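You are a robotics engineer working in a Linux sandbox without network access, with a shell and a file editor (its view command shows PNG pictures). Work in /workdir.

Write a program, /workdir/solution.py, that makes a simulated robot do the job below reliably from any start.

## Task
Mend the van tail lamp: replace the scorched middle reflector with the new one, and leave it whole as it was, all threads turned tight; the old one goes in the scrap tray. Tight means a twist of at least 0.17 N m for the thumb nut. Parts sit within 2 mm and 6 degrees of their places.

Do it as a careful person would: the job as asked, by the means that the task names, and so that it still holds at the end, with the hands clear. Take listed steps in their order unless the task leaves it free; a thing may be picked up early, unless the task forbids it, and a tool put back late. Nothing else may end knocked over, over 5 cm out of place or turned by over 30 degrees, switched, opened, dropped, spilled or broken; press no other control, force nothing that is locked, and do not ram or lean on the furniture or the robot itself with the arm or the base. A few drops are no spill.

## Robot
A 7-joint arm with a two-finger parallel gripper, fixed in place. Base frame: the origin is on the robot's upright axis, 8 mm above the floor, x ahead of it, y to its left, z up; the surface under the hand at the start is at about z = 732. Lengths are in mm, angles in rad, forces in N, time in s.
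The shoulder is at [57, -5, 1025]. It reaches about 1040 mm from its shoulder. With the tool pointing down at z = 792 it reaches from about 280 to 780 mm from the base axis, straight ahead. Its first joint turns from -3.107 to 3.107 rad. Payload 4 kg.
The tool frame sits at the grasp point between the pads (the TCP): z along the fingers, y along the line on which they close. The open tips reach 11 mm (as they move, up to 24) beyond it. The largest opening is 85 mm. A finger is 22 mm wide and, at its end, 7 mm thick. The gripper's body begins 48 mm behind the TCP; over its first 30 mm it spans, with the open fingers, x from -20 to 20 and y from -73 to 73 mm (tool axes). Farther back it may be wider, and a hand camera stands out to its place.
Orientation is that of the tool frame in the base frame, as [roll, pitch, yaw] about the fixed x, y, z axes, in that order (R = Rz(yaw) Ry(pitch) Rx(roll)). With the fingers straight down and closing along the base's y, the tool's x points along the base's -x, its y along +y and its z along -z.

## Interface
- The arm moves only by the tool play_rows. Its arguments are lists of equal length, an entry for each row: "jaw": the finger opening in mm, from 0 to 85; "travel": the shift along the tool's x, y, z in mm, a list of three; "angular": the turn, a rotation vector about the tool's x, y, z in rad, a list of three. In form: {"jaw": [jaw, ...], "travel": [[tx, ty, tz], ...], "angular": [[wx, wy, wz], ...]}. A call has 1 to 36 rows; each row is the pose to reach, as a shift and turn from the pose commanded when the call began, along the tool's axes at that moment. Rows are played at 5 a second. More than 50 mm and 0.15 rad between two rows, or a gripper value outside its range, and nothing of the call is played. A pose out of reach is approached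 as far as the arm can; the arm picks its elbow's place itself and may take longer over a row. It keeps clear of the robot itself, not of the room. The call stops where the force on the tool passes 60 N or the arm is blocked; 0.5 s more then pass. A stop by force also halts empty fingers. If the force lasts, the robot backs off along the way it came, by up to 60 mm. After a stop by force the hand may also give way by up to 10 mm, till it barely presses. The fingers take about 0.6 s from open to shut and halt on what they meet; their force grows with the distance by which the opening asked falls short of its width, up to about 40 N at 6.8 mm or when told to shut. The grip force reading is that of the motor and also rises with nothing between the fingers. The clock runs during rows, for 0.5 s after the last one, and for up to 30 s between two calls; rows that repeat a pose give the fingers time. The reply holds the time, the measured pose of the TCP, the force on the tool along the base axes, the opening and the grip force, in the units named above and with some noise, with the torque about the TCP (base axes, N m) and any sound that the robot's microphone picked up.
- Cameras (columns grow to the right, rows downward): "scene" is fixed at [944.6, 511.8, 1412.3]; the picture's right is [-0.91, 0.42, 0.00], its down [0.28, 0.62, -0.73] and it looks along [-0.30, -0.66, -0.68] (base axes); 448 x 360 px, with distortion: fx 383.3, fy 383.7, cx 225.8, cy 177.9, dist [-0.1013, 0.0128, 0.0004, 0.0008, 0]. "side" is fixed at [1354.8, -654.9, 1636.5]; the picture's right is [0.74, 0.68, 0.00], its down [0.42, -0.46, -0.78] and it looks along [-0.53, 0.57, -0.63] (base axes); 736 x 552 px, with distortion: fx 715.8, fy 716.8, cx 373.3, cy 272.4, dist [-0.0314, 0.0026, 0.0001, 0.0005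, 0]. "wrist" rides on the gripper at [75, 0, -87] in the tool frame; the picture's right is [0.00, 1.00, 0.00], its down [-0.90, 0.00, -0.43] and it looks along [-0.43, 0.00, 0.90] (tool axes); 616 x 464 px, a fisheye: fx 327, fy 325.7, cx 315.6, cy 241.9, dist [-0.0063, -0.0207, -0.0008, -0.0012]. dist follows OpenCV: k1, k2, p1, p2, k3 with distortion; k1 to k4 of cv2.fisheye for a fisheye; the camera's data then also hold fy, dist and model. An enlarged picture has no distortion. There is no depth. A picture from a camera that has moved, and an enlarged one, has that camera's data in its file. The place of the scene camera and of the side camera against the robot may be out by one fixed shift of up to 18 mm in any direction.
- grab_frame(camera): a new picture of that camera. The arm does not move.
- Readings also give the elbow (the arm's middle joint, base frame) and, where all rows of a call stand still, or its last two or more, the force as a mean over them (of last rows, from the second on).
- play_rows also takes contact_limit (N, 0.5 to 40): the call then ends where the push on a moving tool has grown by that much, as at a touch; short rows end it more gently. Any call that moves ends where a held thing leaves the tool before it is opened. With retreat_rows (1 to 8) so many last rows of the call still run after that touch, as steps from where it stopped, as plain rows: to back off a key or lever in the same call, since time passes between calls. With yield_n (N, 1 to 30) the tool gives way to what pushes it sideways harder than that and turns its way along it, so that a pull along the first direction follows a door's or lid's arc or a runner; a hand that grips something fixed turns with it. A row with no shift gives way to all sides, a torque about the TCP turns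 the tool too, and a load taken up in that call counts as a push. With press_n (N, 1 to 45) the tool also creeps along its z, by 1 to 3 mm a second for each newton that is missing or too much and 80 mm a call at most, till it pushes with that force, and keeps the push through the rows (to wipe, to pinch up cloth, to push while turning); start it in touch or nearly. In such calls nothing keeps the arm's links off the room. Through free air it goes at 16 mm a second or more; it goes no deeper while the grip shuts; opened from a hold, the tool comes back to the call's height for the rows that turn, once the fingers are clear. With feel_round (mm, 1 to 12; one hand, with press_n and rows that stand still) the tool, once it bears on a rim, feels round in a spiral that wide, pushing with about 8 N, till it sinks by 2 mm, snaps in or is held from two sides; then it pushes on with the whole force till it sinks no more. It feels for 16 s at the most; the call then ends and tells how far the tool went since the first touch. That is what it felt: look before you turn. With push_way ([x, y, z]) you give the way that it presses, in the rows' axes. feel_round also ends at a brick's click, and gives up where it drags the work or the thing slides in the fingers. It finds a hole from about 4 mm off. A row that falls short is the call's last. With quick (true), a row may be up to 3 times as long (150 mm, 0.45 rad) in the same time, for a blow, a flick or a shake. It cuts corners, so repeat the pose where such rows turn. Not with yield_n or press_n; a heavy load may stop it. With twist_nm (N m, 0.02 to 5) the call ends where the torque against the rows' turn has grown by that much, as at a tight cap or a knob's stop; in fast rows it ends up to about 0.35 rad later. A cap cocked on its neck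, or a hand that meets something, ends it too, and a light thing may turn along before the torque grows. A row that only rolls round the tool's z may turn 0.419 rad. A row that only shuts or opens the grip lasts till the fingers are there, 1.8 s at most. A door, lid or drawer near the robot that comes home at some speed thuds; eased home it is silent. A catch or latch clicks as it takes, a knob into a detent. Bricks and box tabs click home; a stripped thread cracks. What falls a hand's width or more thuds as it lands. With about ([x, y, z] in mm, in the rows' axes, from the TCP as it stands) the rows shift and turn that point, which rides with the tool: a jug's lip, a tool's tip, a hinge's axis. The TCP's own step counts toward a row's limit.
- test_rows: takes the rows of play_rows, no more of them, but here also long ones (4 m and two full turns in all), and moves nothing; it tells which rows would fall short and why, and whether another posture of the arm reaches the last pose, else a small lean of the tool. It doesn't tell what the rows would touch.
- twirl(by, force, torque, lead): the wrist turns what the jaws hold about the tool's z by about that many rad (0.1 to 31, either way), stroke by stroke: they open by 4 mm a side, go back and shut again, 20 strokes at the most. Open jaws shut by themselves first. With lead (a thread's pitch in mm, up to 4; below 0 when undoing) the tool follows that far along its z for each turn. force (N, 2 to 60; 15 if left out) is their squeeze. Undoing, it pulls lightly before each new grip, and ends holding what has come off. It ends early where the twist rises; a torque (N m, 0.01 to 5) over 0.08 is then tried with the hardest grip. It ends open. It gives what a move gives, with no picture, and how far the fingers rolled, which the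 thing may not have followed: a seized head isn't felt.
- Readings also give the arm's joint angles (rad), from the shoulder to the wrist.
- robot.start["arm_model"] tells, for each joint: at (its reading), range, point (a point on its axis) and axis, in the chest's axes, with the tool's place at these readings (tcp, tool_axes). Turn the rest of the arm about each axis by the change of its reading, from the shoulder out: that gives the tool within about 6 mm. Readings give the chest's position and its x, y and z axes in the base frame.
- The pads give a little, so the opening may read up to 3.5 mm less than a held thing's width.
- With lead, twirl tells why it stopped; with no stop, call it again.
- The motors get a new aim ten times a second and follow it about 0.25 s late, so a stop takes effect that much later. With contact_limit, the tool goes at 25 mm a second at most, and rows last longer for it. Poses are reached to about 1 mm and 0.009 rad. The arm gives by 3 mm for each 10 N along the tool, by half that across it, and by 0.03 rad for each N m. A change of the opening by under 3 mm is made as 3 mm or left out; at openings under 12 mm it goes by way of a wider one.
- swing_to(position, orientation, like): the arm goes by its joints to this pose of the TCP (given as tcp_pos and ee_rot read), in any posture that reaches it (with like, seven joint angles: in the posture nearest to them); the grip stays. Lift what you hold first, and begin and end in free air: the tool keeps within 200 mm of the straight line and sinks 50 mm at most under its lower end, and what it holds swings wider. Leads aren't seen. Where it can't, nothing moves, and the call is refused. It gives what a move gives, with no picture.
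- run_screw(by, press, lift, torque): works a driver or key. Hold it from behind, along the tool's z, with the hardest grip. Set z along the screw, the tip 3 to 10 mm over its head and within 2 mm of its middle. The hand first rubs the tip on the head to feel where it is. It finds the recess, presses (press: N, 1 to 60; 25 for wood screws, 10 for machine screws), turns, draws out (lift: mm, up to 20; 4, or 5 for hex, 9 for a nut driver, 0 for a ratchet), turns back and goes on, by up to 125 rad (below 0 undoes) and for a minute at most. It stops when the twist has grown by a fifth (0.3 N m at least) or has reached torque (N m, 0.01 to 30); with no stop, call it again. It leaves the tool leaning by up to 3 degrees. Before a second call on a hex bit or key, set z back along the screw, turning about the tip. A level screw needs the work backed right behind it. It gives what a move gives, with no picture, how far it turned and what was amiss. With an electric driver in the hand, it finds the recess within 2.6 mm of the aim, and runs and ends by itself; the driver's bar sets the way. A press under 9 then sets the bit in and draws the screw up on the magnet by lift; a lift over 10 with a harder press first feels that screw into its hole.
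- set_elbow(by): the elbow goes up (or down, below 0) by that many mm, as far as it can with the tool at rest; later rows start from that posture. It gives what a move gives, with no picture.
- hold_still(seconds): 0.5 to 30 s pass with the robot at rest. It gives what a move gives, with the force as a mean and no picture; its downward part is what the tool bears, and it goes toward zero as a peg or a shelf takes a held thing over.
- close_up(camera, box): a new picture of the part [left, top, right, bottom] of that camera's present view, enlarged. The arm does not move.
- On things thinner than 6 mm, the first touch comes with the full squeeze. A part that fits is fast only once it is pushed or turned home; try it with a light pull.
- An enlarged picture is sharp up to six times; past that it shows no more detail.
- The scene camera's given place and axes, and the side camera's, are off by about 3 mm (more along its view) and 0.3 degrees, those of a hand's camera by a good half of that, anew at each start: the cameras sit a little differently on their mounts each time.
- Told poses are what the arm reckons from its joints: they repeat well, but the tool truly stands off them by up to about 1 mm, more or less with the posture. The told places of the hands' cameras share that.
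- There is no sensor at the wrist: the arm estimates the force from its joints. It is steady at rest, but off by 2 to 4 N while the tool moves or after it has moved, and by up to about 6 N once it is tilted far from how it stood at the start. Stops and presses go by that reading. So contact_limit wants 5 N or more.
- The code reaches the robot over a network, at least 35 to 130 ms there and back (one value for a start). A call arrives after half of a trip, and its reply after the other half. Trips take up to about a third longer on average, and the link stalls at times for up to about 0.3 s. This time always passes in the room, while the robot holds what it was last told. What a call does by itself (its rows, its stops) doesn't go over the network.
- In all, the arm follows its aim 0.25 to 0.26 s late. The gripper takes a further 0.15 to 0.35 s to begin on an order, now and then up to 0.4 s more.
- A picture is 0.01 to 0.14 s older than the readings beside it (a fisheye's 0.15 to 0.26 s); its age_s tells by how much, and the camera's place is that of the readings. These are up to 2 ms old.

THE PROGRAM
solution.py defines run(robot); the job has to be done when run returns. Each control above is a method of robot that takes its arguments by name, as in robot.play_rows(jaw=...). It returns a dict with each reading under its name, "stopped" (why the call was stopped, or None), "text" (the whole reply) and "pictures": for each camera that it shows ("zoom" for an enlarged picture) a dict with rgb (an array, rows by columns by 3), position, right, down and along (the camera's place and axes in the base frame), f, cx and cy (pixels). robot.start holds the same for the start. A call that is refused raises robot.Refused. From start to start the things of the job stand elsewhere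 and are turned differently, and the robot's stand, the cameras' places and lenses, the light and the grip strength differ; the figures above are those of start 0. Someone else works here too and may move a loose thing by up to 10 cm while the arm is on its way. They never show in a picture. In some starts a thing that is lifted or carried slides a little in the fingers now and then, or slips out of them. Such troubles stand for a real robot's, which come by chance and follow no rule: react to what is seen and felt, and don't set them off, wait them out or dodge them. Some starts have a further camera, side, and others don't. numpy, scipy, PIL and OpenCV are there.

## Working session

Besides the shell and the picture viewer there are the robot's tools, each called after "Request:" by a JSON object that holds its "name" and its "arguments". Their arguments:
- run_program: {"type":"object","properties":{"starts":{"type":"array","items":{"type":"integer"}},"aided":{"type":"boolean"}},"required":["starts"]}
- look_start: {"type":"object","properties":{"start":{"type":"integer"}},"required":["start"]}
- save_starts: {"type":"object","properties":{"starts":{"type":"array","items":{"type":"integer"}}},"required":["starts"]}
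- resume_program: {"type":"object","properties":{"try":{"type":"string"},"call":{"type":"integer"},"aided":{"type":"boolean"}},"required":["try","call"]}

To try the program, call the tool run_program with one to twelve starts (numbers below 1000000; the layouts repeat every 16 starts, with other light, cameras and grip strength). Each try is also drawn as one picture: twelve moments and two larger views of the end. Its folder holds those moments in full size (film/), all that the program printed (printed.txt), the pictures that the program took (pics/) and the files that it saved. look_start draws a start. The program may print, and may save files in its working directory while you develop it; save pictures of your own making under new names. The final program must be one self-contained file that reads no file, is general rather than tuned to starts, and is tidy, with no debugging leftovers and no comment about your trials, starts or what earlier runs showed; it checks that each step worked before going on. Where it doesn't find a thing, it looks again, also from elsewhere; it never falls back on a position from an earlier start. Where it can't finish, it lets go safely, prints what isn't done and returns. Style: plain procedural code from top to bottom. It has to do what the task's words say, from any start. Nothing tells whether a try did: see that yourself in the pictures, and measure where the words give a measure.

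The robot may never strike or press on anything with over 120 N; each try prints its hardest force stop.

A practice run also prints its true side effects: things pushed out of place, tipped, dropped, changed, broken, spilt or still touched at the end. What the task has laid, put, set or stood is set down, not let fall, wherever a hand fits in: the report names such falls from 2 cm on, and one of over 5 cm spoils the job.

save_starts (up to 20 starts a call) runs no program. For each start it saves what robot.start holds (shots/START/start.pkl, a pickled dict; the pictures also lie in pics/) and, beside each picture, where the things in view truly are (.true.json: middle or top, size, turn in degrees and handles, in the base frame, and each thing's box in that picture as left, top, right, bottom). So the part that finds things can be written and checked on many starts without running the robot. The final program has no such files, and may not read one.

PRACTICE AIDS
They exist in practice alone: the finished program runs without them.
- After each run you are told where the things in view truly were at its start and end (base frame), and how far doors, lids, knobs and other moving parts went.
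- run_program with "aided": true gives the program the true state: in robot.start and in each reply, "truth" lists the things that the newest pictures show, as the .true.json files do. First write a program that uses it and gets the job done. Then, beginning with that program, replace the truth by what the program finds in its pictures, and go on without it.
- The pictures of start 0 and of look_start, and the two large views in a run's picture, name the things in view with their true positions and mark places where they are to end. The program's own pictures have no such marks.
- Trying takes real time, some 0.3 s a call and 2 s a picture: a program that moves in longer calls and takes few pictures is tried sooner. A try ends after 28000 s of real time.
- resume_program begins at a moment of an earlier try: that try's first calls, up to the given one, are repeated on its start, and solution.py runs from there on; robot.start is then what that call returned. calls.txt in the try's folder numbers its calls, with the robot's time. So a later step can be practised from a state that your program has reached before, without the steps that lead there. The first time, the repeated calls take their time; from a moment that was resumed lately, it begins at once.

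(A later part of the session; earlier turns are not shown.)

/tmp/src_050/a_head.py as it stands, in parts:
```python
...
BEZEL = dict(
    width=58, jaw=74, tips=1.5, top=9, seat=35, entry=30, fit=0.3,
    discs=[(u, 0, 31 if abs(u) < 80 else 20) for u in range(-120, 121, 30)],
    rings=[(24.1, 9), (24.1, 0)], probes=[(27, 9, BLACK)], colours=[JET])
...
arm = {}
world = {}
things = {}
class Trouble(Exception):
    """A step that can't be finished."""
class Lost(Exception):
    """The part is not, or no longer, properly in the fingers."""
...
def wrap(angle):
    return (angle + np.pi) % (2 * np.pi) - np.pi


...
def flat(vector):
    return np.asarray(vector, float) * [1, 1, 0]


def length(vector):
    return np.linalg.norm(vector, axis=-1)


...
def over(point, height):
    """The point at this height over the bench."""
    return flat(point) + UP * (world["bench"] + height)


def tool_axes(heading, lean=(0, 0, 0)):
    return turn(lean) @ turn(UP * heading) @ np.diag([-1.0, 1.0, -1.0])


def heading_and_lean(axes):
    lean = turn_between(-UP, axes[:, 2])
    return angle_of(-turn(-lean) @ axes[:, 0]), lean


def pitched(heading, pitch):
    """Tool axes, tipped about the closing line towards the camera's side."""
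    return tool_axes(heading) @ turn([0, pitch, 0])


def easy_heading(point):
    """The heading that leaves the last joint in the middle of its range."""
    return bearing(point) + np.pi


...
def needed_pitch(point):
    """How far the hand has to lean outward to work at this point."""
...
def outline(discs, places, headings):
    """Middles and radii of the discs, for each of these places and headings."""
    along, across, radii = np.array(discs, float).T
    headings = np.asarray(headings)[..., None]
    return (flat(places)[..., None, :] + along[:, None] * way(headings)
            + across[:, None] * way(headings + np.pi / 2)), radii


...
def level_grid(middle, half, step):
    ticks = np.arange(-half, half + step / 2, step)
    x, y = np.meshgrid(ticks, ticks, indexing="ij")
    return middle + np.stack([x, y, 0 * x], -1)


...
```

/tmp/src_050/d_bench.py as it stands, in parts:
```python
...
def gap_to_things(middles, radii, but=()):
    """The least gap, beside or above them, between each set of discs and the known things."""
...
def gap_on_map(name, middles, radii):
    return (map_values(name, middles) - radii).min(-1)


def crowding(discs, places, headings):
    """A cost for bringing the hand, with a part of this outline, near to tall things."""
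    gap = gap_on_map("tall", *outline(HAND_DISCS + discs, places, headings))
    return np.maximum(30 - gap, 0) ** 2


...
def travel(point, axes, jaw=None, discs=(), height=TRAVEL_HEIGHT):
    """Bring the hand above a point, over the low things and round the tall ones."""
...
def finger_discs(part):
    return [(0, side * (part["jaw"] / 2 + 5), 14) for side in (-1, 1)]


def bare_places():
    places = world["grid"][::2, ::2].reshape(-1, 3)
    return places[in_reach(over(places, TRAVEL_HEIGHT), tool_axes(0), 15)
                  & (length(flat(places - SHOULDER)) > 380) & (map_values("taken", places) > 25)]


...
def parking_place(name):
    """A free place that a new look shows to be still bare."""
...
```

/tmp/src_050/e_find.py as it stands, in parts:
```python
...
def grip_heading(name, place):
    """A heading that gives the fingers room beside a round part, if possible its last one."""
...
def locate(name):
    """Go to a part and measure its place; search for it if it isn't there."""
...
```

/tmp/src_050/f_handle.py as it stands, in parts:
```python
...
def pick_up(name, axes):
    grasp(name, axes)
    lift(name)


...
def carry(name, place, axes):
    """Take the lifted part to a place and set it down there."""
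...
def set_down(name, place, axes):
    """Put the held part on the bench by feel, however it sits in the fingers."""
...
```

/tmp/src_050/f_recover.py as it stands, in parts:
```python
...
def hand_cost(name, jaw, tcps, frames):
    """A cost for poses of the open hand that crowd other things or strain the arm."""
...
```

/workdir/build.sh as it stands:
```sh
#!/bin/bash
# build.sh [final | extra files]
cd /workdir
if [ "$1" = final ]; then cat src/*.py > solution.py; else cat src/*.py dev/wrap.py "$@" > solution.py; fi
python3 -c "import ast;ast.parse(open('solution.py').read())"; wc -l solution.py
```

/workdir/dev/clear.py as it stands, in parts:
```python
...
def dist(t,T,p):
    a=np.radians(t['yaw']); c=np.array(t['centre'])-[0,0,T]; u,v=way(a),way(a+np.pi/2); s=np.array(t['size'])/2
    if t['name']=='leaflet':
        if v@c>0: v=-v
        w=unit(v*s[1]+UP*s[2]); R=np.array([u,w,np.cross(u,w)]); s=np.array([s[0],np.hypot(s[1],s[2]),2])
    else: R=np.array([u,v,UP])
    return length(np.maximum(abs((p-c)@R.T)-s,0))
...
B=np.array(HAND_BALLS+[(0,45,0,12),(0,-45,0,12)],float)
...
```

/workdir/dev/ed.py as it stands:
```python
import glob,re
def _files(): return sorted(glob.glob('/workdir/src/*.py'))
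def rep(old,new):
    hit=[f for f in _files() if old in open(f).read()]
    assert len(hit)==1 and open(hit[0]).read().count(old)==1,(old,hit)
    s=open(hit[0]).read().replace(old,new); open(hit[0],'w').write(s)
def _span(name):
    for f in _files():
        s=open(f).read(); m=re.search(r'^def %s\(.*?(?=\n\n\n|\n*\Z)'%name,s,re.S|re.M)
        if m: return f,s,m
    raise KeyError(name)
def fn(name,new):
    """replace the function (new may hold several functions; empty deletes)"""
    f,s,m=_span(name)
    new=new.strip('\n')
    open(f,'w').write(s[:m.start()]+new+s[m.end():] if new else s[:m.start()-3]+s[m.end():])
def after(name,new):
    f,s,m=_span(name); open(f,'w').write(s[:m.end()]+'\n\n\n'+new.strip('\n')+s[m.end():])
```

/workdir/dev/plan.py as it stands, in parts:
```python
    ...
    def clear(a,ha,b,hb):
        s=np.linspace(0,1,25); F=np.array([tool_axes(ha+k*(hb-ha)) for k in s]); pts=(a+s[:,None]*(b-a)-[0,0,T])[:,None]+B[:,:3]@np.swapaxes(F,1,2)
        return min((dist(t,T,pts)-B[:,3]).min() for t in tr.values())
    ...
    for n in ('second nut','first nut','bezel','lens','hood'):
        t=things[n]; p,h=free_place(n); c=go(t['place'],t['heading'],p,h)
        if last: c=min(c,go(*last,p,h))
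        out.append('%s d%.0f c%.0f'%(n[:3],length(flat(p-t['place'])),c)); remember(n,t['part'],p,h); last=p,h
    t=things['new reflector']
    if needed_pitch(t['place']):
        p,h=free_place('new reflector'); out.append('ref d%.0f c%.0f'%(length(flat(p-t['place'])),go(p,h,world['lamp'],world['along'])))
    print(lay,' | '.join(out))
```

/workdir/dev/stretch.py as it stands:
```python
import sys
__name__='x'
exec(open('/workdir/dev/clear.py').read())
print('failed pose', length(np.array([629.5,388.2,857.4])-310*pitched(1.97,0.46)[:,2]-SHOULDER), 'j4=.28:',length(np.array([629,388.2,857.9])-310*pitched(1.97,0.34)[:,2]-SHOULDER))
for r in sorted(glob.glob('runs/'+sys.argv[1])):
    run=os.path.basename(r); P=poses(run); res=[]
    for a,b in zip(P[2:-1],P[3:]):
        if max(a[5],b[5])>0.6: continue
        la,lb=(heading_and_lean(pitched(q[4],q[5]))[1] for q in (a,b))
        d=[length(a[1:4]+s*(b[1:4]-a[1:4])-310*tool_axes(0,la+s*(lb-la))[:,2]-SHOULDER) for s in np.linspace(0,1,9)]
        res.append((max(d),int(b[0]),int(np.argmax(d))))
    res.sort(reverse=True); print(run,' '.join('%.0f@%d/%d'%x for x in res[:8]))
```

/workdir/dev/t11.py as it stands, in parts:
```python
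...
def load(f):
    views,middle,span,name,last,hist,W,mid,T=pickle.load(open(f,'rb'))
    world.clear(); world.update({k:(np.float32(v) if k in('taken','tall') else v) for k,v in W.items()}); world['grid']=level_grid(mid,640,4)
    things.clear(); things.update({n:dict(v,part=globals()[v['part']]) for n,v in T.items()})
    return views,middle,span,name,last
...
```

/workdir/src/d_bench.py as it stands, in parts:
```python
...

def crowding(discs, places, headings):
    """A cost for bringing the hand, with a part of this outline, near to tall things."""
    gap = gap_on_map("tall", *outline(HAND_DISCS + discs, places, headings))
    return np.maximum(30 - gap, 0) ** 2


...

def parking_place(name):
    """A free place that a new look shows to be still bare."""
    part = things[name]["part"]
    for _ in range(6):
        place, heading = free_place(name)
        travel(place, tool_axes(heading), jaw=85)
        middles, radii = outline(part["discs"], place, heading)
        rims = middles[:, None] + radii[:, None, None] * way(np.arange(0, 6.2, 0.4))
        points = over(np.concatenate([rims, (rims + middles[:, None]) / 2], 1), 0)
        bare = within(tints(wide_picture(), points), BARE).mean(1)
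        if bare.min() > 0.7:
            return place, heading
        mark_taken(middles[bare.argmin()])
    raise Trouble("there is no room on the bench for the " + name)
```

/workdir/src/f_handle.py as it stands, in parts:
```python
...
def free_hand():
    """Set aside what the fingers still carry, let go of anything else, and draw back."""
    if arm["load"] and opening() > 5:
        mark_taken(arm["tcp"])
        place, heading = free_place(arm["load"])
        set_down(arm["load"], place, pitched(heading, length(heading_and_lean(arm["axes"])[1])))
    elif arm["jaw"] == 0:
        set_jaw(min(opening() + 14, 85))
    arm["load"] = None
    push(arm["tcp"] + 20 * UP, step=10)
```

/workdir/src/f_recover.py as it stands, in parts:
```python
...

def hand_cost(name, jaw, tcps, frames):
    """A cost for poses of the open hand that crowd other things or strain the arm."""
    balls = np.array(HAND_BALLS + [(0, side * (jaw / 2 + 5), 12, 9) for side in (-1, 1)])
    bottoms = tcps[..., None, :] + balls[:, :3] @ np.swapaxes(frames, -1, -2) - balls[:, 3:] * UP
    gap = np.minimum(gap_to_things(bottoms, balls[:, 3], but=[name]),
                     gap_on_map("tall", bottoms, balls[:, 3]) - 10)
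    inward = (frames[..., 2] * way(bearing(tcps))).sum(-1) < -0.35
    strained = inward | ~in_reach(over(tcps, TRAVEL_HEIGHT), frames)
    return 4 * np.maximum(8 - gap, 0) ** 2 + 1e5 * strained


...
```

```bash
cd /workdir && sed -i 's/P=poses(run); res=\[\]/P=poses(run); P[:,3]+=talls(run)[1]; res=[]/' dev/stretch.py && python3 dev/stretch.py '043*'; python3 dev/stretch.py '033*300[0-3]' | tail -4; cat > /tmp/e.py <<'EOF'
exec(open('/workdir/dev/ed.py').read())
f,s,m=_span('hand_cost'); hc=m.group(0); fn('hand_cost','')
after('crowding',hc)
fn('free_place','''
def free_place(name, pitch=0.0):
    """The nearest bare place with room for the thing and the hand at this pitch, and a heading."""
    thing = things[name]
    part, places = thing["part"], bare_places()
    best, best_cost = None, 1500
    for swing in np.radians(np.arange(-90, 91, 15)):
        heading = thing["heading"] + swing
        discs = outline(part["discs"] + finger_discs(part), places, heading)
        gap = np.minimum(gap_on_map("taken", *discs), gap_to_things(*discs, but=[name]) - 12)
        cost = (length(flat(places - thing["place"])) + 20 * abs(swing)
                + 8 * np.maximum(14 - gap, 0) ** 2 + 0.5 * crowding([], places, heading)
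                + 2000 * (abs(wrap(heading - easy_heading(places))) > 2.5))
        if pitch:
            cost += hand_cost(name, part["jaw"], over(places, 40), pitched(heading, pitch))
            cost += 300 * pitch * abs(wrap(heading - easy_heading(places)))
        if cost.min() < best_cost:
            best, best_cost = (places[cost.argmin()], heading), cost.min()
    if best is None:
        raise Trouble("there is no room on the bench for the " + name)
    return best
''')
rep('def parking_place(name):','def parking_place(name, pitch=0.0):')
rep('''        place, heading = free_place(name)
        travel(place, tool_axes(heading), jaw=85)''','''        place, heading = free_place(name, pitch)
        travel(place, tool_axes(heading), jaw=85)''')
rep('''        place, heading = free_place(arm["load"])
        set_down(arm["load"], place, pitched(heading, length(heading_and_lean(arm["axes"])[1])))
''','''        pitch = round(length(heading_and_lean(arm["axes"])[1]) / 0.04) * 0.04
        place, heading = free_place(arm["load"], pitch)
        set_down(arm["load"], place, pitched(heading, pitch))
''')
fn('fetch','''
def set_nearer(name):
    """Move a round part that only a leaning hand reaches to where an upright one does."""
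    for _ in range(3):
        thing = things[name]
        pitch, thing["heading"] = needed_pitch(thing["place"]), easy_heading(thing["place"])
        place, heading = parking_place(name, pitch)
        thing = locate(name)
        if not needed_pitch(thing["place"]):
            return
        if needed_pitch(thing["place"]) < pitch + 0.03:
            pick_up(name, pitched(easy_heading(thing["place"]), pitch))
            carry(name, place, pitched(heading, pitch))
            return


def fetch(name):
    """Take a part with the hand upright; one that stands too far off is first set nearer."""
    for _ in range(4):
        thing = locate(name)
        if not needed_pitch(thing["place"]):
            if thing["part"] is not BEZEL:
                thing["heading"] = grip_heading(name, thing["place"])
            pick_up(name, tool_axes(thing["heading"]))
            return
        if thing["part"] is BEZEL:
            break
        set_nearer(name)
    raise Lost("it lies too far off")
''')
fn('set_nearer','''
def set_nearer(name):
    """Move a round part that only a leaning hand reaches to where an upright one does."""
    noted = things[name]["place"]
    pitch, things[name]["heading"] = needed_pitch(noted), easy_heading(noted)
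    place, heading = parking_place(name, pitch)
    if length(locate(name)["place"] - noted) < 8:
        pick_up(name, pitched(easy_heading(noted), pitch))
        carry(name, place, pitched(heading, pitch))
''')
EOF
python3 /tmp/e.py; python3 - <<'EOF'
s=open('/workdir/dev/plan.py').read()
a=s.index("    t=things['new reflector']"); b=s.index("    print(lay")
s=s[:a]+'''    t=things['new reflector']; out=['need %.2f'%needed_pitch(t['place'])]
    for pitch in (0.2,0.46,0.7,0.9):
        try: p,h=free_place('new reflector',pitch)
        except Trouble: out.append('none'); continue
        pts=over(p,40)-[0,0,T]+B[:,:3]@pitched(h,pitch).T
        out.append('d%.0f sw%.1f c%.0f'%(length(flat(p-t['place'])),wrap(h-easy_heading(p)),min((dist(q,T,pts)-B[:,3]).min() for q in tr.values())))
'''+s[b:]
open('/workdir/dev/plan2.py','w').write(s)
EOF
python3 dev/plan2.py
```

```text
failed pose 737.3130109282604 j4=.28: 727.349569608276
043_start5004 730@123/0 730@122/8 729@121/8 729@376/0 729@375/8 728@88/0 728@87/8 728@382/0
043_start5005 727@571/8 725@17/0 725@15/8 724@78/0 724@77/8 724@516/0 724@515/8 723@43/0
043_start5006 711@272/0 711@271/8 710@208/0 710@207/8 710@209/0 708@186/0 708@185/8 708@218/0
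043_start5007 711@209/0 711@208/8 710@276/0 710@275/8 707@186/0 707@185/8 706@269/0 706@268/8
043_start5008 711@267/0 711@266/8 710@265/8 709@252/0 709@251/8 708@258/0 708@256/8 708@283/0
043_start5009 712@252/0 712@251/8 710@245/0 710@244/8 708@23/0 708@22/8 707@38/0 707@37/8
043_start5010 712@251/0 712@250/8 712@258/0 712@257/8 712@244/0 712@243/8 711@234/0 711@233/8
043_start5011 710@332/0 710@331/8 710@325/0 710@324/8 710@187/0 710@186/8 709@177/0 709@175/8
043_start5012 715@499/8 713@77/0 713@76/8 713@17/0 713@15/8 712@42/0 712@41/8 712@75/8
043_start5013 712@267/0 712@266/8 709@254/0 709@253/8 709@283/0 709@282/8 709@260/0 709@259/8
043_start5014 710@255/0 710@254/8 709@248/0 709@247/8 709@242/0 709@241/8 708@245/0 708@244/8
043_start5015 711@240/0 711@239/8 711@254/0 711@253/8 710@231/0 710@230/8 708@247/0 708@246/8
033_start3000 707@259/0 707@258/8 706@23/0 706@22/8 704@257/8 704@38/0 704@37/8 703@243/0
033_start3001 712@138/0 712@137/8 712@269/0 712@268/8 712@267/8 709@258/0 709@257/8 709@261/0
033_start3002 726@8/0 726@6/8 723@90/0 723@89/8 723@390/0 723@389/8 723@125/0 723@124/8
033_start3003 714@274/0 714@273/8 712@209/0 712@208/8 711@267/0 711@266/8 711@186/0 711@185/8
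8 need 0.40 | d416 sw-0.0 c191 | d416 sw-0.0 c131 | d434 sw-0.0 c59 | d416 sw-0.3 c31
9 need 0.14 | d437 sw0.1 c161 | d437 sw0.1 c94 | d437 sw0.1 c28 | d465 sw-0.1 c32
10 need 0.30 | d386 sw0.3 c127 | d415 sw-0.0 c96 | d458 sw-0.1 c31 | d425 sw-0.3 c22
11 need 0.00 | d152 sw0.0 c336 | d152 sw0.0 c352 | d154 sw-0.0 c271 | d159 sw-0.0 c293
12 need 0.34 | d241 sw0.0 c190 | d241 sw0.0 c128 | d241 sw0.0 c57 | d247 sw-0.0 c24
13 need 0.40 | d481 sw-0.0 c44 | d495 sw-0.1 c43 | d505 sw-0.1 c19 | d553 sw0.1 c18
14 need 0.00 | d32 sw0.1 c322 | d32 sw0.1 c341 | d32 sw-0.2 c362 | d32 sw-0.5 c367
15 need 0.00 | d26 sw0.0 c436 | d27 sw0.0 c430 | d45 sw-0.0 c412 | d29 sw-0.3 c426
0 need 0.46 | d393 sw0.0 c213 | d393 sw0.0 c183 | d422 sw0.0 c111 | d450 sw-0.0 c52
1 need 0.00 | d213 sw-0.0 c180 | d213 sw-0.0 c125 | d231 sw-0.1 c53 | d224 sw-0.3 c36
2 need 0.10 | d43 sw-0.0 c217 | d43 sw-0.0 c193 | d45 sw-0.3 c138 | d177 sw0.0 c73
3 need 0.08 | d215 sw-0.0 c133 | d221 sw-0.6 c121 | d221 sw-0.6 c63 | d214 sw-0.6 c36
4 need 0.38 | d424 sw-0.0 c166 | d424 sw-0.0 c112 | d448 sw-0.1 c47 | d420 sw-0.3 c29
6 need 0.12 | d276 sw0.1 c141 | d276 sw0.1 c136 | d287 sw-0.1 c109 | d287 sw-0.1 c62
5 need 0.38 | d369 sw0.1 c171 | d369 sw0.1 c129 | d369 sw-0.2 c67 | d369 sw-0.2 c23
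7 need 0.40 | d216 sw0.0 c213 | d216 sw0.0 c190 | d199 sw0.3 c167 | d221 sw-0.5 c70
```

```bash
cd /workdir && cat > /tmp/v.py <<'EOF'
exec(open('/workdir/dev/t7.py').read())
for r in sorted(glob.glob('runs/043*')):
    st,fits=pickle.load(open(f'{r}/states.pkl','rb')); ks=sorted(st); out=[]
    for k,name in ((ks[9],'hood'),(ks[10],'lens')):
        a,w,mid,t=pickle.loads(st[k]); world.clear(); world.update(w); world['grid']=level_grid(mid,640,4)
        things.clear(); things.update({n:dict(v,part=globals()[v['part']]) for n,v in t.items()})
        th=things[name]; out.append('%s gap %.0f crowd %.0f j %.2f'%(name,gap_to_things(*outline(finger_discs(th['part']),th['place'],th['heading']),but=[name]),0.5*crowding([],th['place'],th['heading']),wrap(th['heading']-easy_heading(th['place']))))
    print(r[-4:],*out)
EOF
python3 /tmp/v.py; grep -c search_part runs/043_start5010/log.txt; grep -A3 ">search_part" runs/043_start5010/log.txt | cut -c1-100 | head
```

```text
5004 hood gap 30 crowd 0 j 1.09 lens gap 28 crowd 0 j 1.47
5005 hood gap 25 crowd 0 j -0.89 lens gap 30 crowd 0 j -1.99
5006 hood gap 27 crowd 0 j -1.16 lens gap 28 crowd 0 j -1.01
5007 hood gap 26 crowd 0 j -1.62 lens gap 27 crowd 0 j -0.98
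5008 hood gap 27 crowd 3 j -1.69 lens gap 30 crowd 0 j -0.24
5009 hood gap 29 crowd 3 j -1.42 lens gap 29 crowd 0 j -0.25
5010 hood gap 25 crowd 0 j -1.29 lens gap 27 crowd 0 j -1.40
5011 hood gap 28 crowd 0 j -2.09 lens gap 27 crowd 0 j -0.26
5012 hood gap 27 crowd 17 j 0.86 lens gap 29 crowd 0 j 0.22
5013 hood gap 26 crowd 115 j -0.91 lens gap 30 crowd 0 j -0.26
5014 hood gap 26 crowd 0 j 1.37 lens gap 30 crowd 0 j 0.18
5015 hood gap 27 crowd 0 j -0.46 lens gap 27 crowd 0 j -2.00
1
 331   584   >search_part lens
 332   584    =likely_places [[0.34 (560.5 27.4 0.0)]] 
 333   584    =match_rings [(560.0 27.8 0.0) 0.27] err lamp lens [-1.0  0.8]
 333   584   >travel (560.0 27.8 20.0) h2.461/0.000 62
```

```bash
cd /workdir && awk 'length>100 {print FILENAME": "FNR}' src/*.py; ./build.sh final; grep -n -B3 -A1 "^# ---" solution.py | grep -v "^--$" | awk -F'[-:]' '{print}' | grep "# ---"; python3 - <<'EOF'
import re
s=open('/workdir/solution.py').read()
print([m.group(0) for m in re.finditer(r'[^\n]\n\n?def \w+',s)], len(re.findall(r'\n\n\n\n',s)))
EOF
```

```text
1851 solution.py
107:# ---------------------------------------------------------------- geometry
205:# ----------------------------------------------------------------- cameras
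304:# ------------------------------------------------------------------ motion
472:# -------------------------------------------------------- finding by edges
553:# ------------------------------------------------- the bench and ways over it
750:# ------------------------------------------------------------ finding things
1018:# ------------------------------------------------------------ handling parts
1184:# ----------------------------------------------------- parts that have fallen
1567:# ----------------------------------------------------------------- the steps
['y\n\ndef wrap', 's\n\ndef camera_axes', 'n\n\ndef measured', 's\n\ndef edges_in', 't\n\ndef remember', 's\n\ndef find_lamp', 's\n\ndef grip_offset', 'n\n\ndef views_of', 's\n\ndef comes_up'] 0
```

Request:
{"name": "run_program", "arguments": {"starts": [6016,7008,7012,7013,7014,7015,7016,7017,7018,7020,7021,7011]}}

```text
start 6016: the program ran to its end; ended at 1114 s after 520 calls; force stops 0; side effects: none; picture: runs/052_start6016/film.png
truly, at the start (base frame, mm): reflector middle [894.0, 112.0, 759.0], turned 61.0 degrees; amber bulb hood middle [714.0, 32.0, 796.0], turned 93.0 degrees; lamp lens middle [718.0, -28.0, 798.0], turned 93.0 degrees; lamp lens middle [714.0, 32.0, 798.0], turned 93.0 degrees; lamp lens middle [711.0, 92.0, 798.0], turned 93.0 degrees; lamp bezel middle [714.0, 32.0, 789.0], turned 93.0 degrees; thumb nut middle [722.0, -90.0, 800.0], turned 93.0 degrees; thumb nut middle [707.0, 154.0, 800.0], turned 93.0 degrees; scorched middle reflector middle [714.0, 32.0, 781.0], turned 93.0 degrees; lamp scrap top [681.0, -240.0, 753.0], turned 93.0 degrees; parts box middle [354.0, -471.0, 799.0], turned 93.0 degrees; leaflet middle [412.0, -8.0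, 882.0], turned 100.0 degrees
truly, at the end (base frame, mm): reflector middle [714.0, 32.0, 781.0], turned -32.0 degrees; amber bulb hood middle [715.0, 33.0, 796.0], turned 93.0 degrees; lamp lens middle [718.0, -28.0, 798.0], turned 93.0 degrees; lamp lens middle [715.0, 32.0, 798.0], turned 100.0 degrees; lamp lens middle [711.0, 92.0, 798.0], turned 93.0 degrees; lamp bezel middle [715.0, 32.0, 789.0], turned 94.0 degrees; thumb nut middle [722.0, -90.0, 800.0], turned 132.0 degrees; thumb nut middle [707.0, 154.0, 800.0], turned 132.0 degrees; scorched middle reflector middle [672.0, -236.0, 763.0], turned -176.0 degrees; lamp scrap top [681.0, -240.0, 753.0], turned 93.0 degrees; scrap tray middle [681.0, -240.0, 764.0], turned 93.0 degrees; leaflet middle [412.0, -8.0, 882.0], turned 100.0 degrees; bulb holder middle [639.0, 278.0, 757.0], turned 93.0 degrees
The lamp is whole again, with its new reflector; the old one is in the scrap tray.

start 7008: the program ran to its end; ended at 1079 s after 501 calls; force stops 0; side effects: none; picture: runs/052_start7008/film.png
truly, at the start (base frame, mm): reflector middle [894.0, 112.0, 753.0], turned 61.0 degrees; amber bulb hood middle [714.0, 32.0, 789.0], turned 93.0 degrees; lamp lens middle [718.0, -28.0, 791.0], turned 93.0 degrees; lamp lens middle [714.0, 32.0, 791.0], turned 93.0 degrees; lamp lens middle [711.0, 92.0, 791.0], turned 93.0 degrees; lamp bezel middle [714.0, 32.0, 782.0], turned 93.0 degrees; thumb nut middle [722.0, -90.0, 794.0], turned 93.0 degrees; thumb nut middle [707.0, 154.0, 794.0], turned 93.0 degrees; scorched middle reflector middle [714.0, 32.0, 775.0], turned 93.0 degrees; lamp scrap top [681.0, -240.0, 747.0], turned 93.0 degrees; spray can middle [293.0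, 538.0, 843.0], turned 93.0 degrees; leaflet middle [412.0, -8.0, 875.0], turned 100.0 degrees; bulb holder middle [639.0, 278.0, 751.0], turned 93.0 degrees
truly, at the end (base frame, mm): reflector middle [714.0, 32.0, 775.0], turned -32.0 degrees; amber bulb hood middle [715.0, 33.0, 789.0], turned 93.0 degrees; lamp lens middle [718.0, -28.0, 791.0], turned 93.0 degrees; lamp lens middle [715.0, 33.0, 791.0], turned 93.0 degrees; lamp lens middle [711.0, 92.0, 791.0], turned 93.0 degrees; lamp bezel middle [714.0, 32.0, 782.0], turned 93.0 degrees; thumb nut middle [722.0, -90.0, 794.0], turned 117.0 degrees; thumb nut middle [707.0, 154.0, 794.0], turned 124.0 degrees; scorched middle reflector middle [672.0, -237.0, 757.0], turned -176.0 degrees; lamp scrap top [681.0, -240.0, 747.0], turned 93.0 degrees; scrap tray middle [681.0, -240.0, 758.0], turned 93.0 degrees; leaflet middle [412.0, -8.0, 875.0], turned 100.0 degrees; bulb holder middle [639.0, 278.0, 751.0], turned 93.0 degrees
The lamp is whole again, with its new reflector; the old one is in the scrap tray.

start 7012: the program ran to its end; ended at 1123 s after 509 calls; force stops 0; side effects: none; picture: runs/052_start7012/film.png
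truly, at the start (base frame, mm): reflector middle [875.0, -23.0, 749.0], turned 85.0 degrees; amber bulb hood middle [743.0, -38.0, 786.0], turned 84.0 degrees; lamp lens middle [737.0, -98.0, 788.0], turned 84.0 degrees; lamp lens middle [743.0, -38.0, 788.0], turned 84.0 degrees; lamp lens middle [748.0, 21.0, 788.0], turned 84.0 degrees; lamp bezel middle [742.0, -38.0, 779.0], turned 84.0 degrees; thumb nut middle [731.0, -160.0, 790.0], turned 84.0 degrees; thumb nut middle [754.0, 83.0, 790.0], turned 84.0 degrees; scorched middle reflector middle [743.0, -38.0, 771.0], turned 84.0 degrees; lamp scrap top [667.0, -302.0, 743.0], turned 84.0 degrees; parts box middle [308.0, -478.0, 789.0], turned 84.0 degrees; leaflet middle [427.0, -33.0, 872.0], turned 79.0 degrees; scrap tray middle [667.0, -302.0, 754.0], turned 84.0 degrees
truly, at the end (base frame, mm): reflector middle [743.0, -38.0, 771.0], turned 170.0 degrees; amber bulb hood middle [743.0, -39.0, 786.0], turned 85.0 degrees; lamp lens middle [737.0, -98.0, 788.0], turned 84.0 degrees; lamp lens middle [742.0, -38.0, 788.0], turned 84.0 degrees; lamp lens middle [748.0, 21.0, 788.0], turned 84.0 degrees; lamp bezel middle [743.0, -38.0, 779.0], turned 84.0 degrees; thumb nut middle [731.0, -160.0, 790.0], turned 125.0 degrees; thumb nut middle [754.0, 83.0, 790.0], turned 18.0 degrees; scorched middle reflector middle [659.0, -297.0, 753.0], turned -5.0 degrees; lamp scrap top [667.0, -302.0, 743.0], turned 84.0 degrees; bulb holder middle [707.0, 216.0, 747.0], turned 84.0 degrees; leaflet middle [427.0, -33.0, 872.0], turned 79.0 degrees; scrap tray middle [667.0, -302.0, 754.0], turned 84.0 degrees
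The lamp is whole again, with its new reflector; the old one is in the scrap tray.

start 7013: the program ran to its end; ended at 1066 s after 514 calls; force stops 0; side effects: none; picture: runs/052_start7013/film.png
truly, at the start (base frame, mm): reflector middle [860.0, 163.0, 751.0], turned -135.0 degrees; amber bulb hood middle [730.0, 60.0, 787.0], turned 95.0 degrees; lamp lens middle [735.0, 0.0, 789.0], turned 95.0 degrees; lamp lens middle [730.0, 60.0, 789.0], turned 95.0 degrees; lamp lens middle [724.0, 119.0, 789.0], turned 95.0 degrees; lamp bezel middle [730.0, 60.0, 780.0], turned 95.0 degrees; thumb nut middle [741.0, -62.0, 792.0], turned 95.0 degrees; thumb nut middle [719.0, 181.0, 792.0], turned 95.0 degrees; scorched middle reflector middle [730.0, 60.0, 773.0], turned 95.0 degrees; lamp scrap top [704.0, -214.0, 745.0], turned 95.0 degrees; leaflet middle [441.0, 26.0, 873.0], turned 95.0 degrees; parts box middle [384.0, -453.0, 791.0], turned 95.0 degrees; scrap tray middle [704.0, -214.0, 756.0], turned 95.0 degrees
truly, at the end (base frame, mm): reflector middle [730.0, 59.0, 773.0], turned 129.0 degrees; amber bulb hood middle [730.0, 59.0, 787.0], turned 96.0 degrees; lamp lens middle [735.0, 0.0, 789.0], turned 95.0 degrees; lamp lens middle [730.0, 59.0, 789.0], turned 94.0 degrees; lamp lens middle [724.0, 119.0, 789.0], turned 95.0 degrees; lamp bezel middle [730.0, 60.0, 780.0], turned 95.0 degrees; thumb nut middle [741.0, -62.0, 792.0], turned 127.0 degrees; thumb nut middle [719.0, 181.0, 792.0], turned 133.0 degrees; scorched middle reflector middle [696.0, -210.0, 755.0], turned -175.0 degrees; lamp scrap top [704.0, -214.0, 745.0], turned 95.0 degrees; scrap tray middle [704.0, -214.0, 756.0], turned 95.0 degrees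; leaflet middle [441.0, 26.0, 873.0], turned 95.0 degrees; bulb holder middle [647.0, 304.0, 749.0], turned 95.0 degrees
The lamp is whole again, with its new reflector; the old one is in the scrap tray.

start 7014: the program ran to its end; ended at 1214 s after 627 calls; force stops 0; side effects: none; picture: runs/052_start7014/film.png
truly, at the start (base frame, mm): reflector middle [722.0, 332.0, 742.0], turned -111.0 degrees; amber bulb hood middle [712.0, 104.0, 778.0], turned 95.0 degrees; lamp lens middle [717.0, 45.0, 780.0], turned 95.0 degrees; lamp lens middle [712.0, 104.0, 780.0], turned 95.0 degrees; lamp lens middle [706.0, 164.0, 780.0], turned 95.0 degrees; lamp bezel middle [711.0, 104.0, 771.0], turned 95.0 degrees; thumb nut middle [723.0, -17.0, 783.0], turned 95.0 degrees; thumb nut middle [700.0, 226.0, 783.0], turned 95.0 degrees; scorched middle reflector middle [712.0, 104.0, 764.0], turned 95.0 degrees; lamp scrap top [687.0, -169.0, 736.0], turned 95.0 degrees; leaflet middle [405.0, 50.0, 865.0], turned 105.0 degrees; bulb holder middle [628.0, 348.0, 740.0], turned 95.0 degrees
truly, at the end (base frame, mm): reflector middle [712.0, 104.0, 764.0], turned -45.0 degrees; amber bulb hood middle [712.0, 105.0, 778.0], turned 95.0 degrees; lamp lens middle [717.0, 45.0, 780.0], turned 95.0 degrees; lamp lens middle [712.0, 104.0, 780.0], turned 96.0 degrees; lamp lens middle [706.0, 164.0, 780.0], turned 95.0 degrees; lamp bezel middle [712.0, 104.0, 771.0], turned 95.0 degrees; thumb nut middle [723.0, -17.0, 783.0], turned 131.0 degrees; thumb nut middle [700.0, 226.0, 783.0], turned 128.0 degrees; scorched middle reflector middle [678.0, -165.0, 746.0], turned 11.0 degrees; lamp scrap top [687.0, -169.0, 736.0], turned 95.0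 degrees; scrap tray middle [687.0, -169.0, 747.0], turned 95.0 degrees; leaflet middle [405.0, 50.0, 865.0], turned 105.0 degrees; bulb holder middle [628.0, 348.0, 740.0], turned 95.0 degrees
The second nut has to be taken again: it slipped out of the fingers.
The second nut has to be taken again: it slipped out of the fingers.
The second nut has to be taken again: it slipped out of the fingers.
The lamp is whole again, with its new reflector; the old one is in the scrap tray.

start 7015: the program ran to its end; ended at 993 s after 480 calls; force stops 0; side effects: none; picture: runs/052_start7015/film.png
truly, at the start (base frame, mm): reflector middle [879.0, 72.0, 755.0], turned -83.0 degrees; amber bulb hood middle [708.0, -155.0, 791.0], turned 85.0 degrees; lamp lens middle [703.0, -214.0, 793.0], turned 85.0 degrees; lamp lens middle [708.0, -155.0, 793.0], turned 85.0 degrees; lamp lens middle [714.0, -95.0, 793.0], turned 85.0 degrees; lamp bezel middle [708.0, -155.0, 784.0], turned 85.0 degrees; thumb nut middle [697.0, -276.0, 796.0], turned 85.0 degrees; thumb nut middle [720.0, -33.0, 796.0], turned 85.0 degrees; scorched middle reflector middle [708.0, -155.0, 777.0], turned 85.0 degrees; lamp scrap top [633.0, -419.0, 748.0], turned 85.0 degrees; spray can middle [370.0, 410.0, 844.0], turned 85.0 degrees; leaflet middle [355.0, -20.0, 877.0], turned 83.0 degrees
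truly, at the end (base frame, mm): reflector middle [709.0, -155.0, 777.0], turned 177.0 degrees; amber bulb hood middle [708.0, -154.0, 791.0], turned 85.0 degrees; lamp lens middle [703.0, -214.0, 793.0], turned 85.0 degrees; lamp lens middle [709.0, -155.0, 793.0], turned 85.0 degrees; lamp lens middle [714.0, -95.0, 793.0], turned 85.0 degrees; lamp bezel middle [709.0, -154.0, 784.0], turned 85.0 degrees; thumb nut middle [697.0, -276.0, 796.0], turned 118.0 degrees; thumb nut middle [720.0, -33.0, 796.0], turned 101.0 degrees; scorched middle reflector middle [625.0, -413.0, 759.0], turned 174.0 degrees; lamp scrap top [633.0, -419.0, 748.0], turned 85.0 degrees; bulb holder middle [672.0, 99.0, 752.0], turned 85.0 degrees; leaflet middle [355.0, -20.0, 877.0], turned 83.0 degrees; scrap tray middle [633.0, -419.0, 759.0], turned 85.0 degrees
The lamp is whole again, with its new reflector; the old one is in the scrap tray.

start 7016: the program ran to its end; ended at 1041 s after 498 calls; force stops 0; side effects: none; picture: runs/052_start7016/film.png
truly, at the start (base frame, mm): reflector middle [882.0, 20.0, 758.0], turned 68.0 degrees; amber bulb hood middle [714.0, -11.0, 794.0], turned 91.0 degrees; lamp lens middle [715.0, -71.0, 796.0], turned 91.0 degrees; lamp lens middle [714.0, -11.0, 796.0], turned 91.0 degrees; lamp lens middle [714.0, 49.0, 796.0], turned 91.0 degrees; lamp bezel middle [714.0, -11.0, 787.0], turned 91.0 degrees; thumb nut middle [716.0, -133.0, 799.0], turned 91.0 degrees; thumb nut middle [713.0, 111.0, 799.0], turned 91.0 degrees; scorched middle reflector middle [714.0, -11.0, 780.0], turned 91.0 degrees; lamp scrap top [668.0, -282.0, 752.0], turned 91.0 degrees; parts box middle [332.0, -497.0, 798.0],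 turned 91.0 degrees; leaflet middle [394.0, -16.0, 880.0], turned 77.0 degrees; scrap tray middle [668.0, -282.0, 763.0], turned 91.0 degrees
truly, at the end (base frame, mm): reflector middle [715.0, -11.0, 780.0], turned -22.0 degrees; amber bulb hood middle [715.0, -10.0, 794.0], turned 91.0 degrees; lamp lens middle [715.0, -71.0, 796.0], turned 91.0 degrees; lamp lens middle [715.0, -11.0, 796.0], turned 95.0 degrees; lamp lens middle [714.0, 49.0, 796.0], turned 91.0 degrees; lamp bezel middle [715.0, -10.0, 787.0], turned 91.0 degrees; thumb nut middle [716.0, -133.0, 799.0], turned 136.0 degrees; thumb nut middle [713.0, 111.0, 799.0], turned 111.0 degrees; scorched middle reflector middle [660.0, -278.0, 762.0], turned -179.0 degrees; lamp scrap top [668.0, -282.0, 752.0], turned 91.0 degrees; bulb holder middle [651.0, 238.0, 756.0], turned 91.0 degrees; leaflet middle [394.0, -16.0, 880.0], turned 77.0 degrees; scrap tray middle [668.0, -282.0, 763.0], turned 91.0 degrees
The lamp is whole again, with its new reflector; the old one is in the scrap tray.

start 7017: the program ran to its end; ended at 1057 s after 506 calls; force stops 0; side effects: none; picture: runs/052_start7017/film.png
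truly, at the start (base frame, mm): reflector middle [797.0, -100.0, 747.0], turned 72.0 degrees; amber bulb hood middle [698.0, -79.0, 783.0], turned 86.0 degrees; lamp lens middle [694.0, -139.0, 785.0], turned 86.0 degrees; lamp lens middle [698.0, -79.0, 785.0], turned 86.0 degrees; lamp lens middle [702.0, -19.0, 785.0], turned 86.0 degrees; lamp bezel middle [698.0, -79.0, 777.0], turned 86.0 degrees; thumb nut middle [689.0, -201.0, 788.0], turned 86.0 degrees; thumb nut middle [707.0, 43.0, 788.0], turned 86.0 degrees; scorched middle reflector middle [698.0, -79.0, 769.0], turned 86.0 degrees; lamp scrap top [629.0, -345.0, 741.0], turned 86.0 degrees; leaflet middle [457.0, -47.0, 870.0], turned 92.0 degrees; bulb holder middle [656.0, 175.0, 745.0], turned 86.0 degrees
truly, at the end (base frame, mm): reflector middle [698.0, -79.0, 769.0], turned -15.0 degrees; amber bulb hood middle [698.0, -79.0, 783.0], turned 86.0 degrees; lamp lens middle [694.0, -139.0, 785.0], turned 86.0 degrees; lamp lens middle [698.0, -79.0, 785.0], turned 95.0 degrees; lamp lens middle [702.0, -19.0, 785.0], turned 86.0 degrees; lamp bezel middle [698.0, -78.0, 777.0], turned 86.0 degrees; thumb nut middle [689.0, -201.0, 788.0], turned 119.0 degrees; thumb nut middle [707.0, 43.0, 788.0], turned 107.0 degrees; scorched middle reflector middle [620.0, -339.0, 751.0], turned 176.0 degrees; lamp scrap top [629.0, -345.0, 741.0], turned 86.0 degrees; bulb holder middle [655.0, 174.0, 745.0], turned 86.0 degrees; leaflet middle [457.0, -47.0, 870.0], turned 92.0 degrees; scrap tray middle [629.0, -345.0, 752.0], turned 86.0 degrees
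The lamp is whole again, with its new reflector; the old one is in the scrap tray.

start 7018: the program ran to its end; ended at 1119 s after 528 calls; force stops 0; side effects: none; picture: runs/052_start7018/film.png
truly, at the start (base frame, mm): reflector middle [853.0, 68.0, 752.0], turned 122.0 degrees; amber bulb hood middle [747.0, -59.0, 788.0], turned 90.0 degrees; lamp lens middle [747.0, -119.0, 790.0], turned 90.0 degrees; lamp lens middle [747.0, -59.0, 790.0], turned 90.0 degrees; lamp lens middle [748.0, 1.0, 790.0], turned 90.0 degrees; lamp bezel middle [747.0, -59.0, 781.0], turned 90.0 degrees; thumb nut middle [746.0, -181.0, 793.0], turned 90.0 degrees; thumb nut middle [748.0, 63.0, 793.0], turned 90.0 degrees; scorched middle reflector middle [747.0, -59.0, 774.0], turned 90.0 degrees; lamp scrap top [695.0, -329.0, 746.0], turned 90.0 degrees; leaflet middle [511.0, 31.0, 874.0], turned 98.0 degrees; spray can middle [361.0, 474.0, 842.0], turned 90.0 degrees; bulb holder middle [689.0, 191.0, 750.0], turned 90.0 degrees
truly, at the end (base frame, mm): reflector middle [748.0, -59.0, 774.0], turned 26.0 degrees; amber bulb hood middle [748.0, -59.0, 788.0], turned 89.0 degrees; lamp lens middle [747.0, -119.0, 790.0], turned 90.0 degrees; lamp lens middle [747.0, -59.0, 790.0], turned 89.0 degrees; lamp lens middle [748.0, 1.0, 790.0], turned 90.0 degrees; lamp bezel middle [747.0, -59.0, 781.0], turned 89.0 degrees; thumb nut middle [746.0, -181.0, 793.0], turned 123.0 degrees; thumb nut middle [748.0, 63.0, 793.0], turned 117.0 degrees; scorched middle reflector middle [687.0, -324.0, 756.0], turned 180.0 degrees; lamp scrap top [695.0, -329.0, 746.0], turned 90.0 degrees; bulb holder middle [690.0, 192.0, 750.0], turned 90.0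 degrees; leaflet middle [511.0, 31.0, 874.0], turned 98.0 degrees; scrap tray middle [695.0, -329.0, 757.0], turned 90.0 degrees
The lamp is whole again, with its new reflector; the old one is in the scrap tray.

start 7020: the program ran to its end; ended at 1048 s after 504 calls; force stops 0; side effects: none; picture: runs/052_start7020/film.png
truly, at the start (base frame, mm): reflector middle [800.0, 311.0, 745.0], turned 115.0 degrees; amber bulb hood middle [752.0, 102.0, 782.0], turned 95.0 degrees; lamp lens middle [757.0, 42.0, 784.0], turned 95.0 degrees; lamp lens middle [752.0, 102.0, 784.0], turned 95.0 degrees; lamp lens middle [747.0, 161.0, 784.0], turned 95.0 degrees; lamp bezel middle [751.0, 101.0, 775.0], turned 95.0 degrees; thumb nut middle [762.0, -20.0, 786.0], turned 95.0 degrees; thumb nut middle [741.0, 223.0, 786.0], turned 95.0 degrees; scorched middle reflector middle [752.0, 102.0, 767.0], turned 95.0 degrees; lamp scrap top [724.0, -172.0, 739.0], turned 95.0 degrees; leaflet middle [418.0, -39.0, 868.0], turned 88.0 degrees
truly, at the end (base frame, mm): reflector middle [752.0, 102.0, 767.0], turned -173.0 degrees; amber bulb hood middle [752.0, 101.0, 782.0], turned 95.0 degrees; lamp lens middle [757.0, 42.0, 784.0], turned 95.0 degrees; lamp lens middle [752.0, 102.0, 784.0], turned 95.0 degrees; lamp lens middle [747.0, 161.0, 784.0], turned 95.0 degrees; lamp bezel middle [752.0, 101.0, 775.0], turned 95.0 degrees; thumb nut middle [762.0, -20.0, 786.0], turned 115.0 degrees; thumb nut middle [741.0, 223.0, 786.0], turned 129.0 degrees; scorched middle reflector middle [716.0, -169.0, 749.0], turned 5.0 degrees; lamp scrap top [724.0, -172.0, 739.0], turned 95.0 degrees; scrap tray middle [724.0, -172.0, 750.0], turned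 95.0 degrees; leaflet middle [418.0, -39.0, 868.0], turned 88.0 degrees; bulb holder middle [671.0, 346.0, 743.0], turned 95.0 degrees
The lamp is whole again, with its new reflector; the old one is in the scrap tray.

start 7021: the program ran to its end; ended at 1266 s after 592 calls; force stops 0; side effects: none; picture: runs/052_start7021/film.png
truly, at the start (base frame, mm): reflector middle [887.0, 3.0, 742.0], turned -103.0 degrees; amber bulb hood middle [742.0, -57.0, 779.0], turned 92.0 degrees; lamp lens middle [744.0, -117.0, 781.0], turned 92.0 degrees; lamp lens middle [742.0, -57.0, 781.0], turned 92.0 degrees; lamp lens middle [739.0, 3.0, 781.0], turned 92.0 degrees; lamp bezel middle [741.0, -57.0, 772.0], turned 92.0 degrees; thumb nut middle [746.0, -179.0, 783.0], turned 92.0 degrees; thumb nut middle [737.0, 65.0, 783.0], turned 92.0 degrees; scorched middle reflector middle [742.0, -57.0, 764.0], turned 92.0 degrees; lamp scrap top [701.0, -329.0, 736.0], turned 92.0 degrees; spray can middle [333.0, 459.0, 832.0], turned 92.0 degrees; bulb holder middle [673.0, 191.0, 740.0], turned 92.0 degrees; leaflet middle [490.0, -50.0, 865.0], turned 102.0 degrees
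truly, at the end (base frame, mm): reflector middle [741.0, -57.0, 764.0], turned 170.0 degrees; amber bulb hood middle [742.0, -57.0, 779.0], turned 92.0 degrees; lamp lens middle [744.0, -117.0, 781.0], turned 92.0 degrees; lamp lens middle [741.0, -57.0, 781.0], turned 92.0 degrees; lamp lens middle [739.0, 3.0, 781.0], turned 92.0 degrees; lamp bezel middle [742.0, -57.0, 772.0], turned 92.0 degrees; thumb nut middle [746.0, -179.0, 783.0], turned 120.0 degrees; thumb nut middle [737.0, 65.0, 783.0], turned 125.0 degrees; scorched middle reflector middle [693.0, -323.0, 746.0], turned -177.0 degrees; lamp scrap top [701.0, -329.0, 736.0], turned 92.0 degrees; scrap tray middle [701.0, -329.0, 747.0], turned 92.0 degrees; leaflet middle [490.0, -50.0, 865.0], turned 102.0 degrees; bulb holder middle [672.0, 191.0, 740.0], turned 92.0 degrees
The new reflector has to be taken again: it doesn't go into its place.
The lamp is whole again, with its new reflector; the old one is in the scrap tray.

start 7011: the program ran to its end; ended at 1014 s after 500 calls; force stops 0; side effects: none; picture: runs/052_start7011/film.png
truly, at the start (base frame, mm): reflector middle [755.0, 171.0, 746.0], turned -172.0 degrees; amber bulb hood middle [709.0, -65.0, 783.0], turned 85.0 degrees; lamp lens middle [703.0, -125.0, 785.0], turned 85.0 degrees; lamp lens middle [709.0, -65.0, 785.0], turned 85.0 degrees; lamp lens middle [714.0, -5.0, 785.0], turned 85.0 degrees; lamp bezel middle [708.0, -65.0, 776.0], turned 85.0 degrees; thumb nut middle [697.0, -187.0, 787.0], turned 85.0 degrees; thumb nut middle [720.0, 56.0, 787.0], turned 85.0 degrees; scorched middle reflector middle [709.0, -65.0, 768.0], turned 85.0 degrees; lamp scrap top [634.0, -329.0,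 740.0], turned 85.0 degrees; leaflet middle [453.0, 60.0, 869.0], turned 101.0 degrees; spray can middle [370.0, 499.0, 836.0], turned 85.0 degrees; bulb holder middle [672.0, 189.0, 744.0], turned 85.0 degrees
truly, at the end (base frame, mm): reflector middle [708.0, -65.0, 768.0], turned 78.0 degrees; amber bulb hood middle [709.0, -65.0, 783.0], turned 85.0 degrees; lamp lens middle [702.0, -124.0, 785.0], turned 85.0 degrees; lamp lens middle [708.0, -65.0, 785.0], turned 79.0 degrees; lamp lens middle [713.0, -5.0, 785.0], turned 85.0 degrees; lamp bezel middle [708.0, -64.0, 776.0], turned 85.0 degrees; thumb nut middle [697.0, -187.0, 787.0], turned 113.0 degrees; thumb nut middle [720.0, 56.0, 787.0], turned 115.0 degrees; scorched middle reflector middle [625.0, -325.0, 750.0], turned 175.0 degrees; lamp scrap top [634.0, -329.0, 740.0], turned 85.0 degrees; bulb holder middle [672.0, 189.0, 744.0], turned 85.0 degrees; leaflet middle [453.0, 60.0, 869.0], turned 101.0 degrees; scrap tray middle [634.0, -329.0, 751.0], turned 85.0 degrees
The lamp is whole again, with its new reflector; the old one is in the scrap tray.
```

```bash
cd /workdir && wc -l solution.py && md5sum solution.py && grep -n -i -E "truth|open\(|pickle|imwrite|\.save\(|np\.load" solution.py; python -c "import ast;ast.parse(open('solution.py').read());print('ok')"; ls runs | tail -15
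```

```text
1851 solution.py
9fa3c7bb47d8b272eaf5ecef704dddd1  solution.py
ok
050_start6018
050_start6019
051_start6016
052_start6016
052_start7008
052_start7011
052_start7012
052_start7013
052_start7014
052_start7015
052_start7016
052_start7017
052_start7018
052_start7020
052_start7021
```

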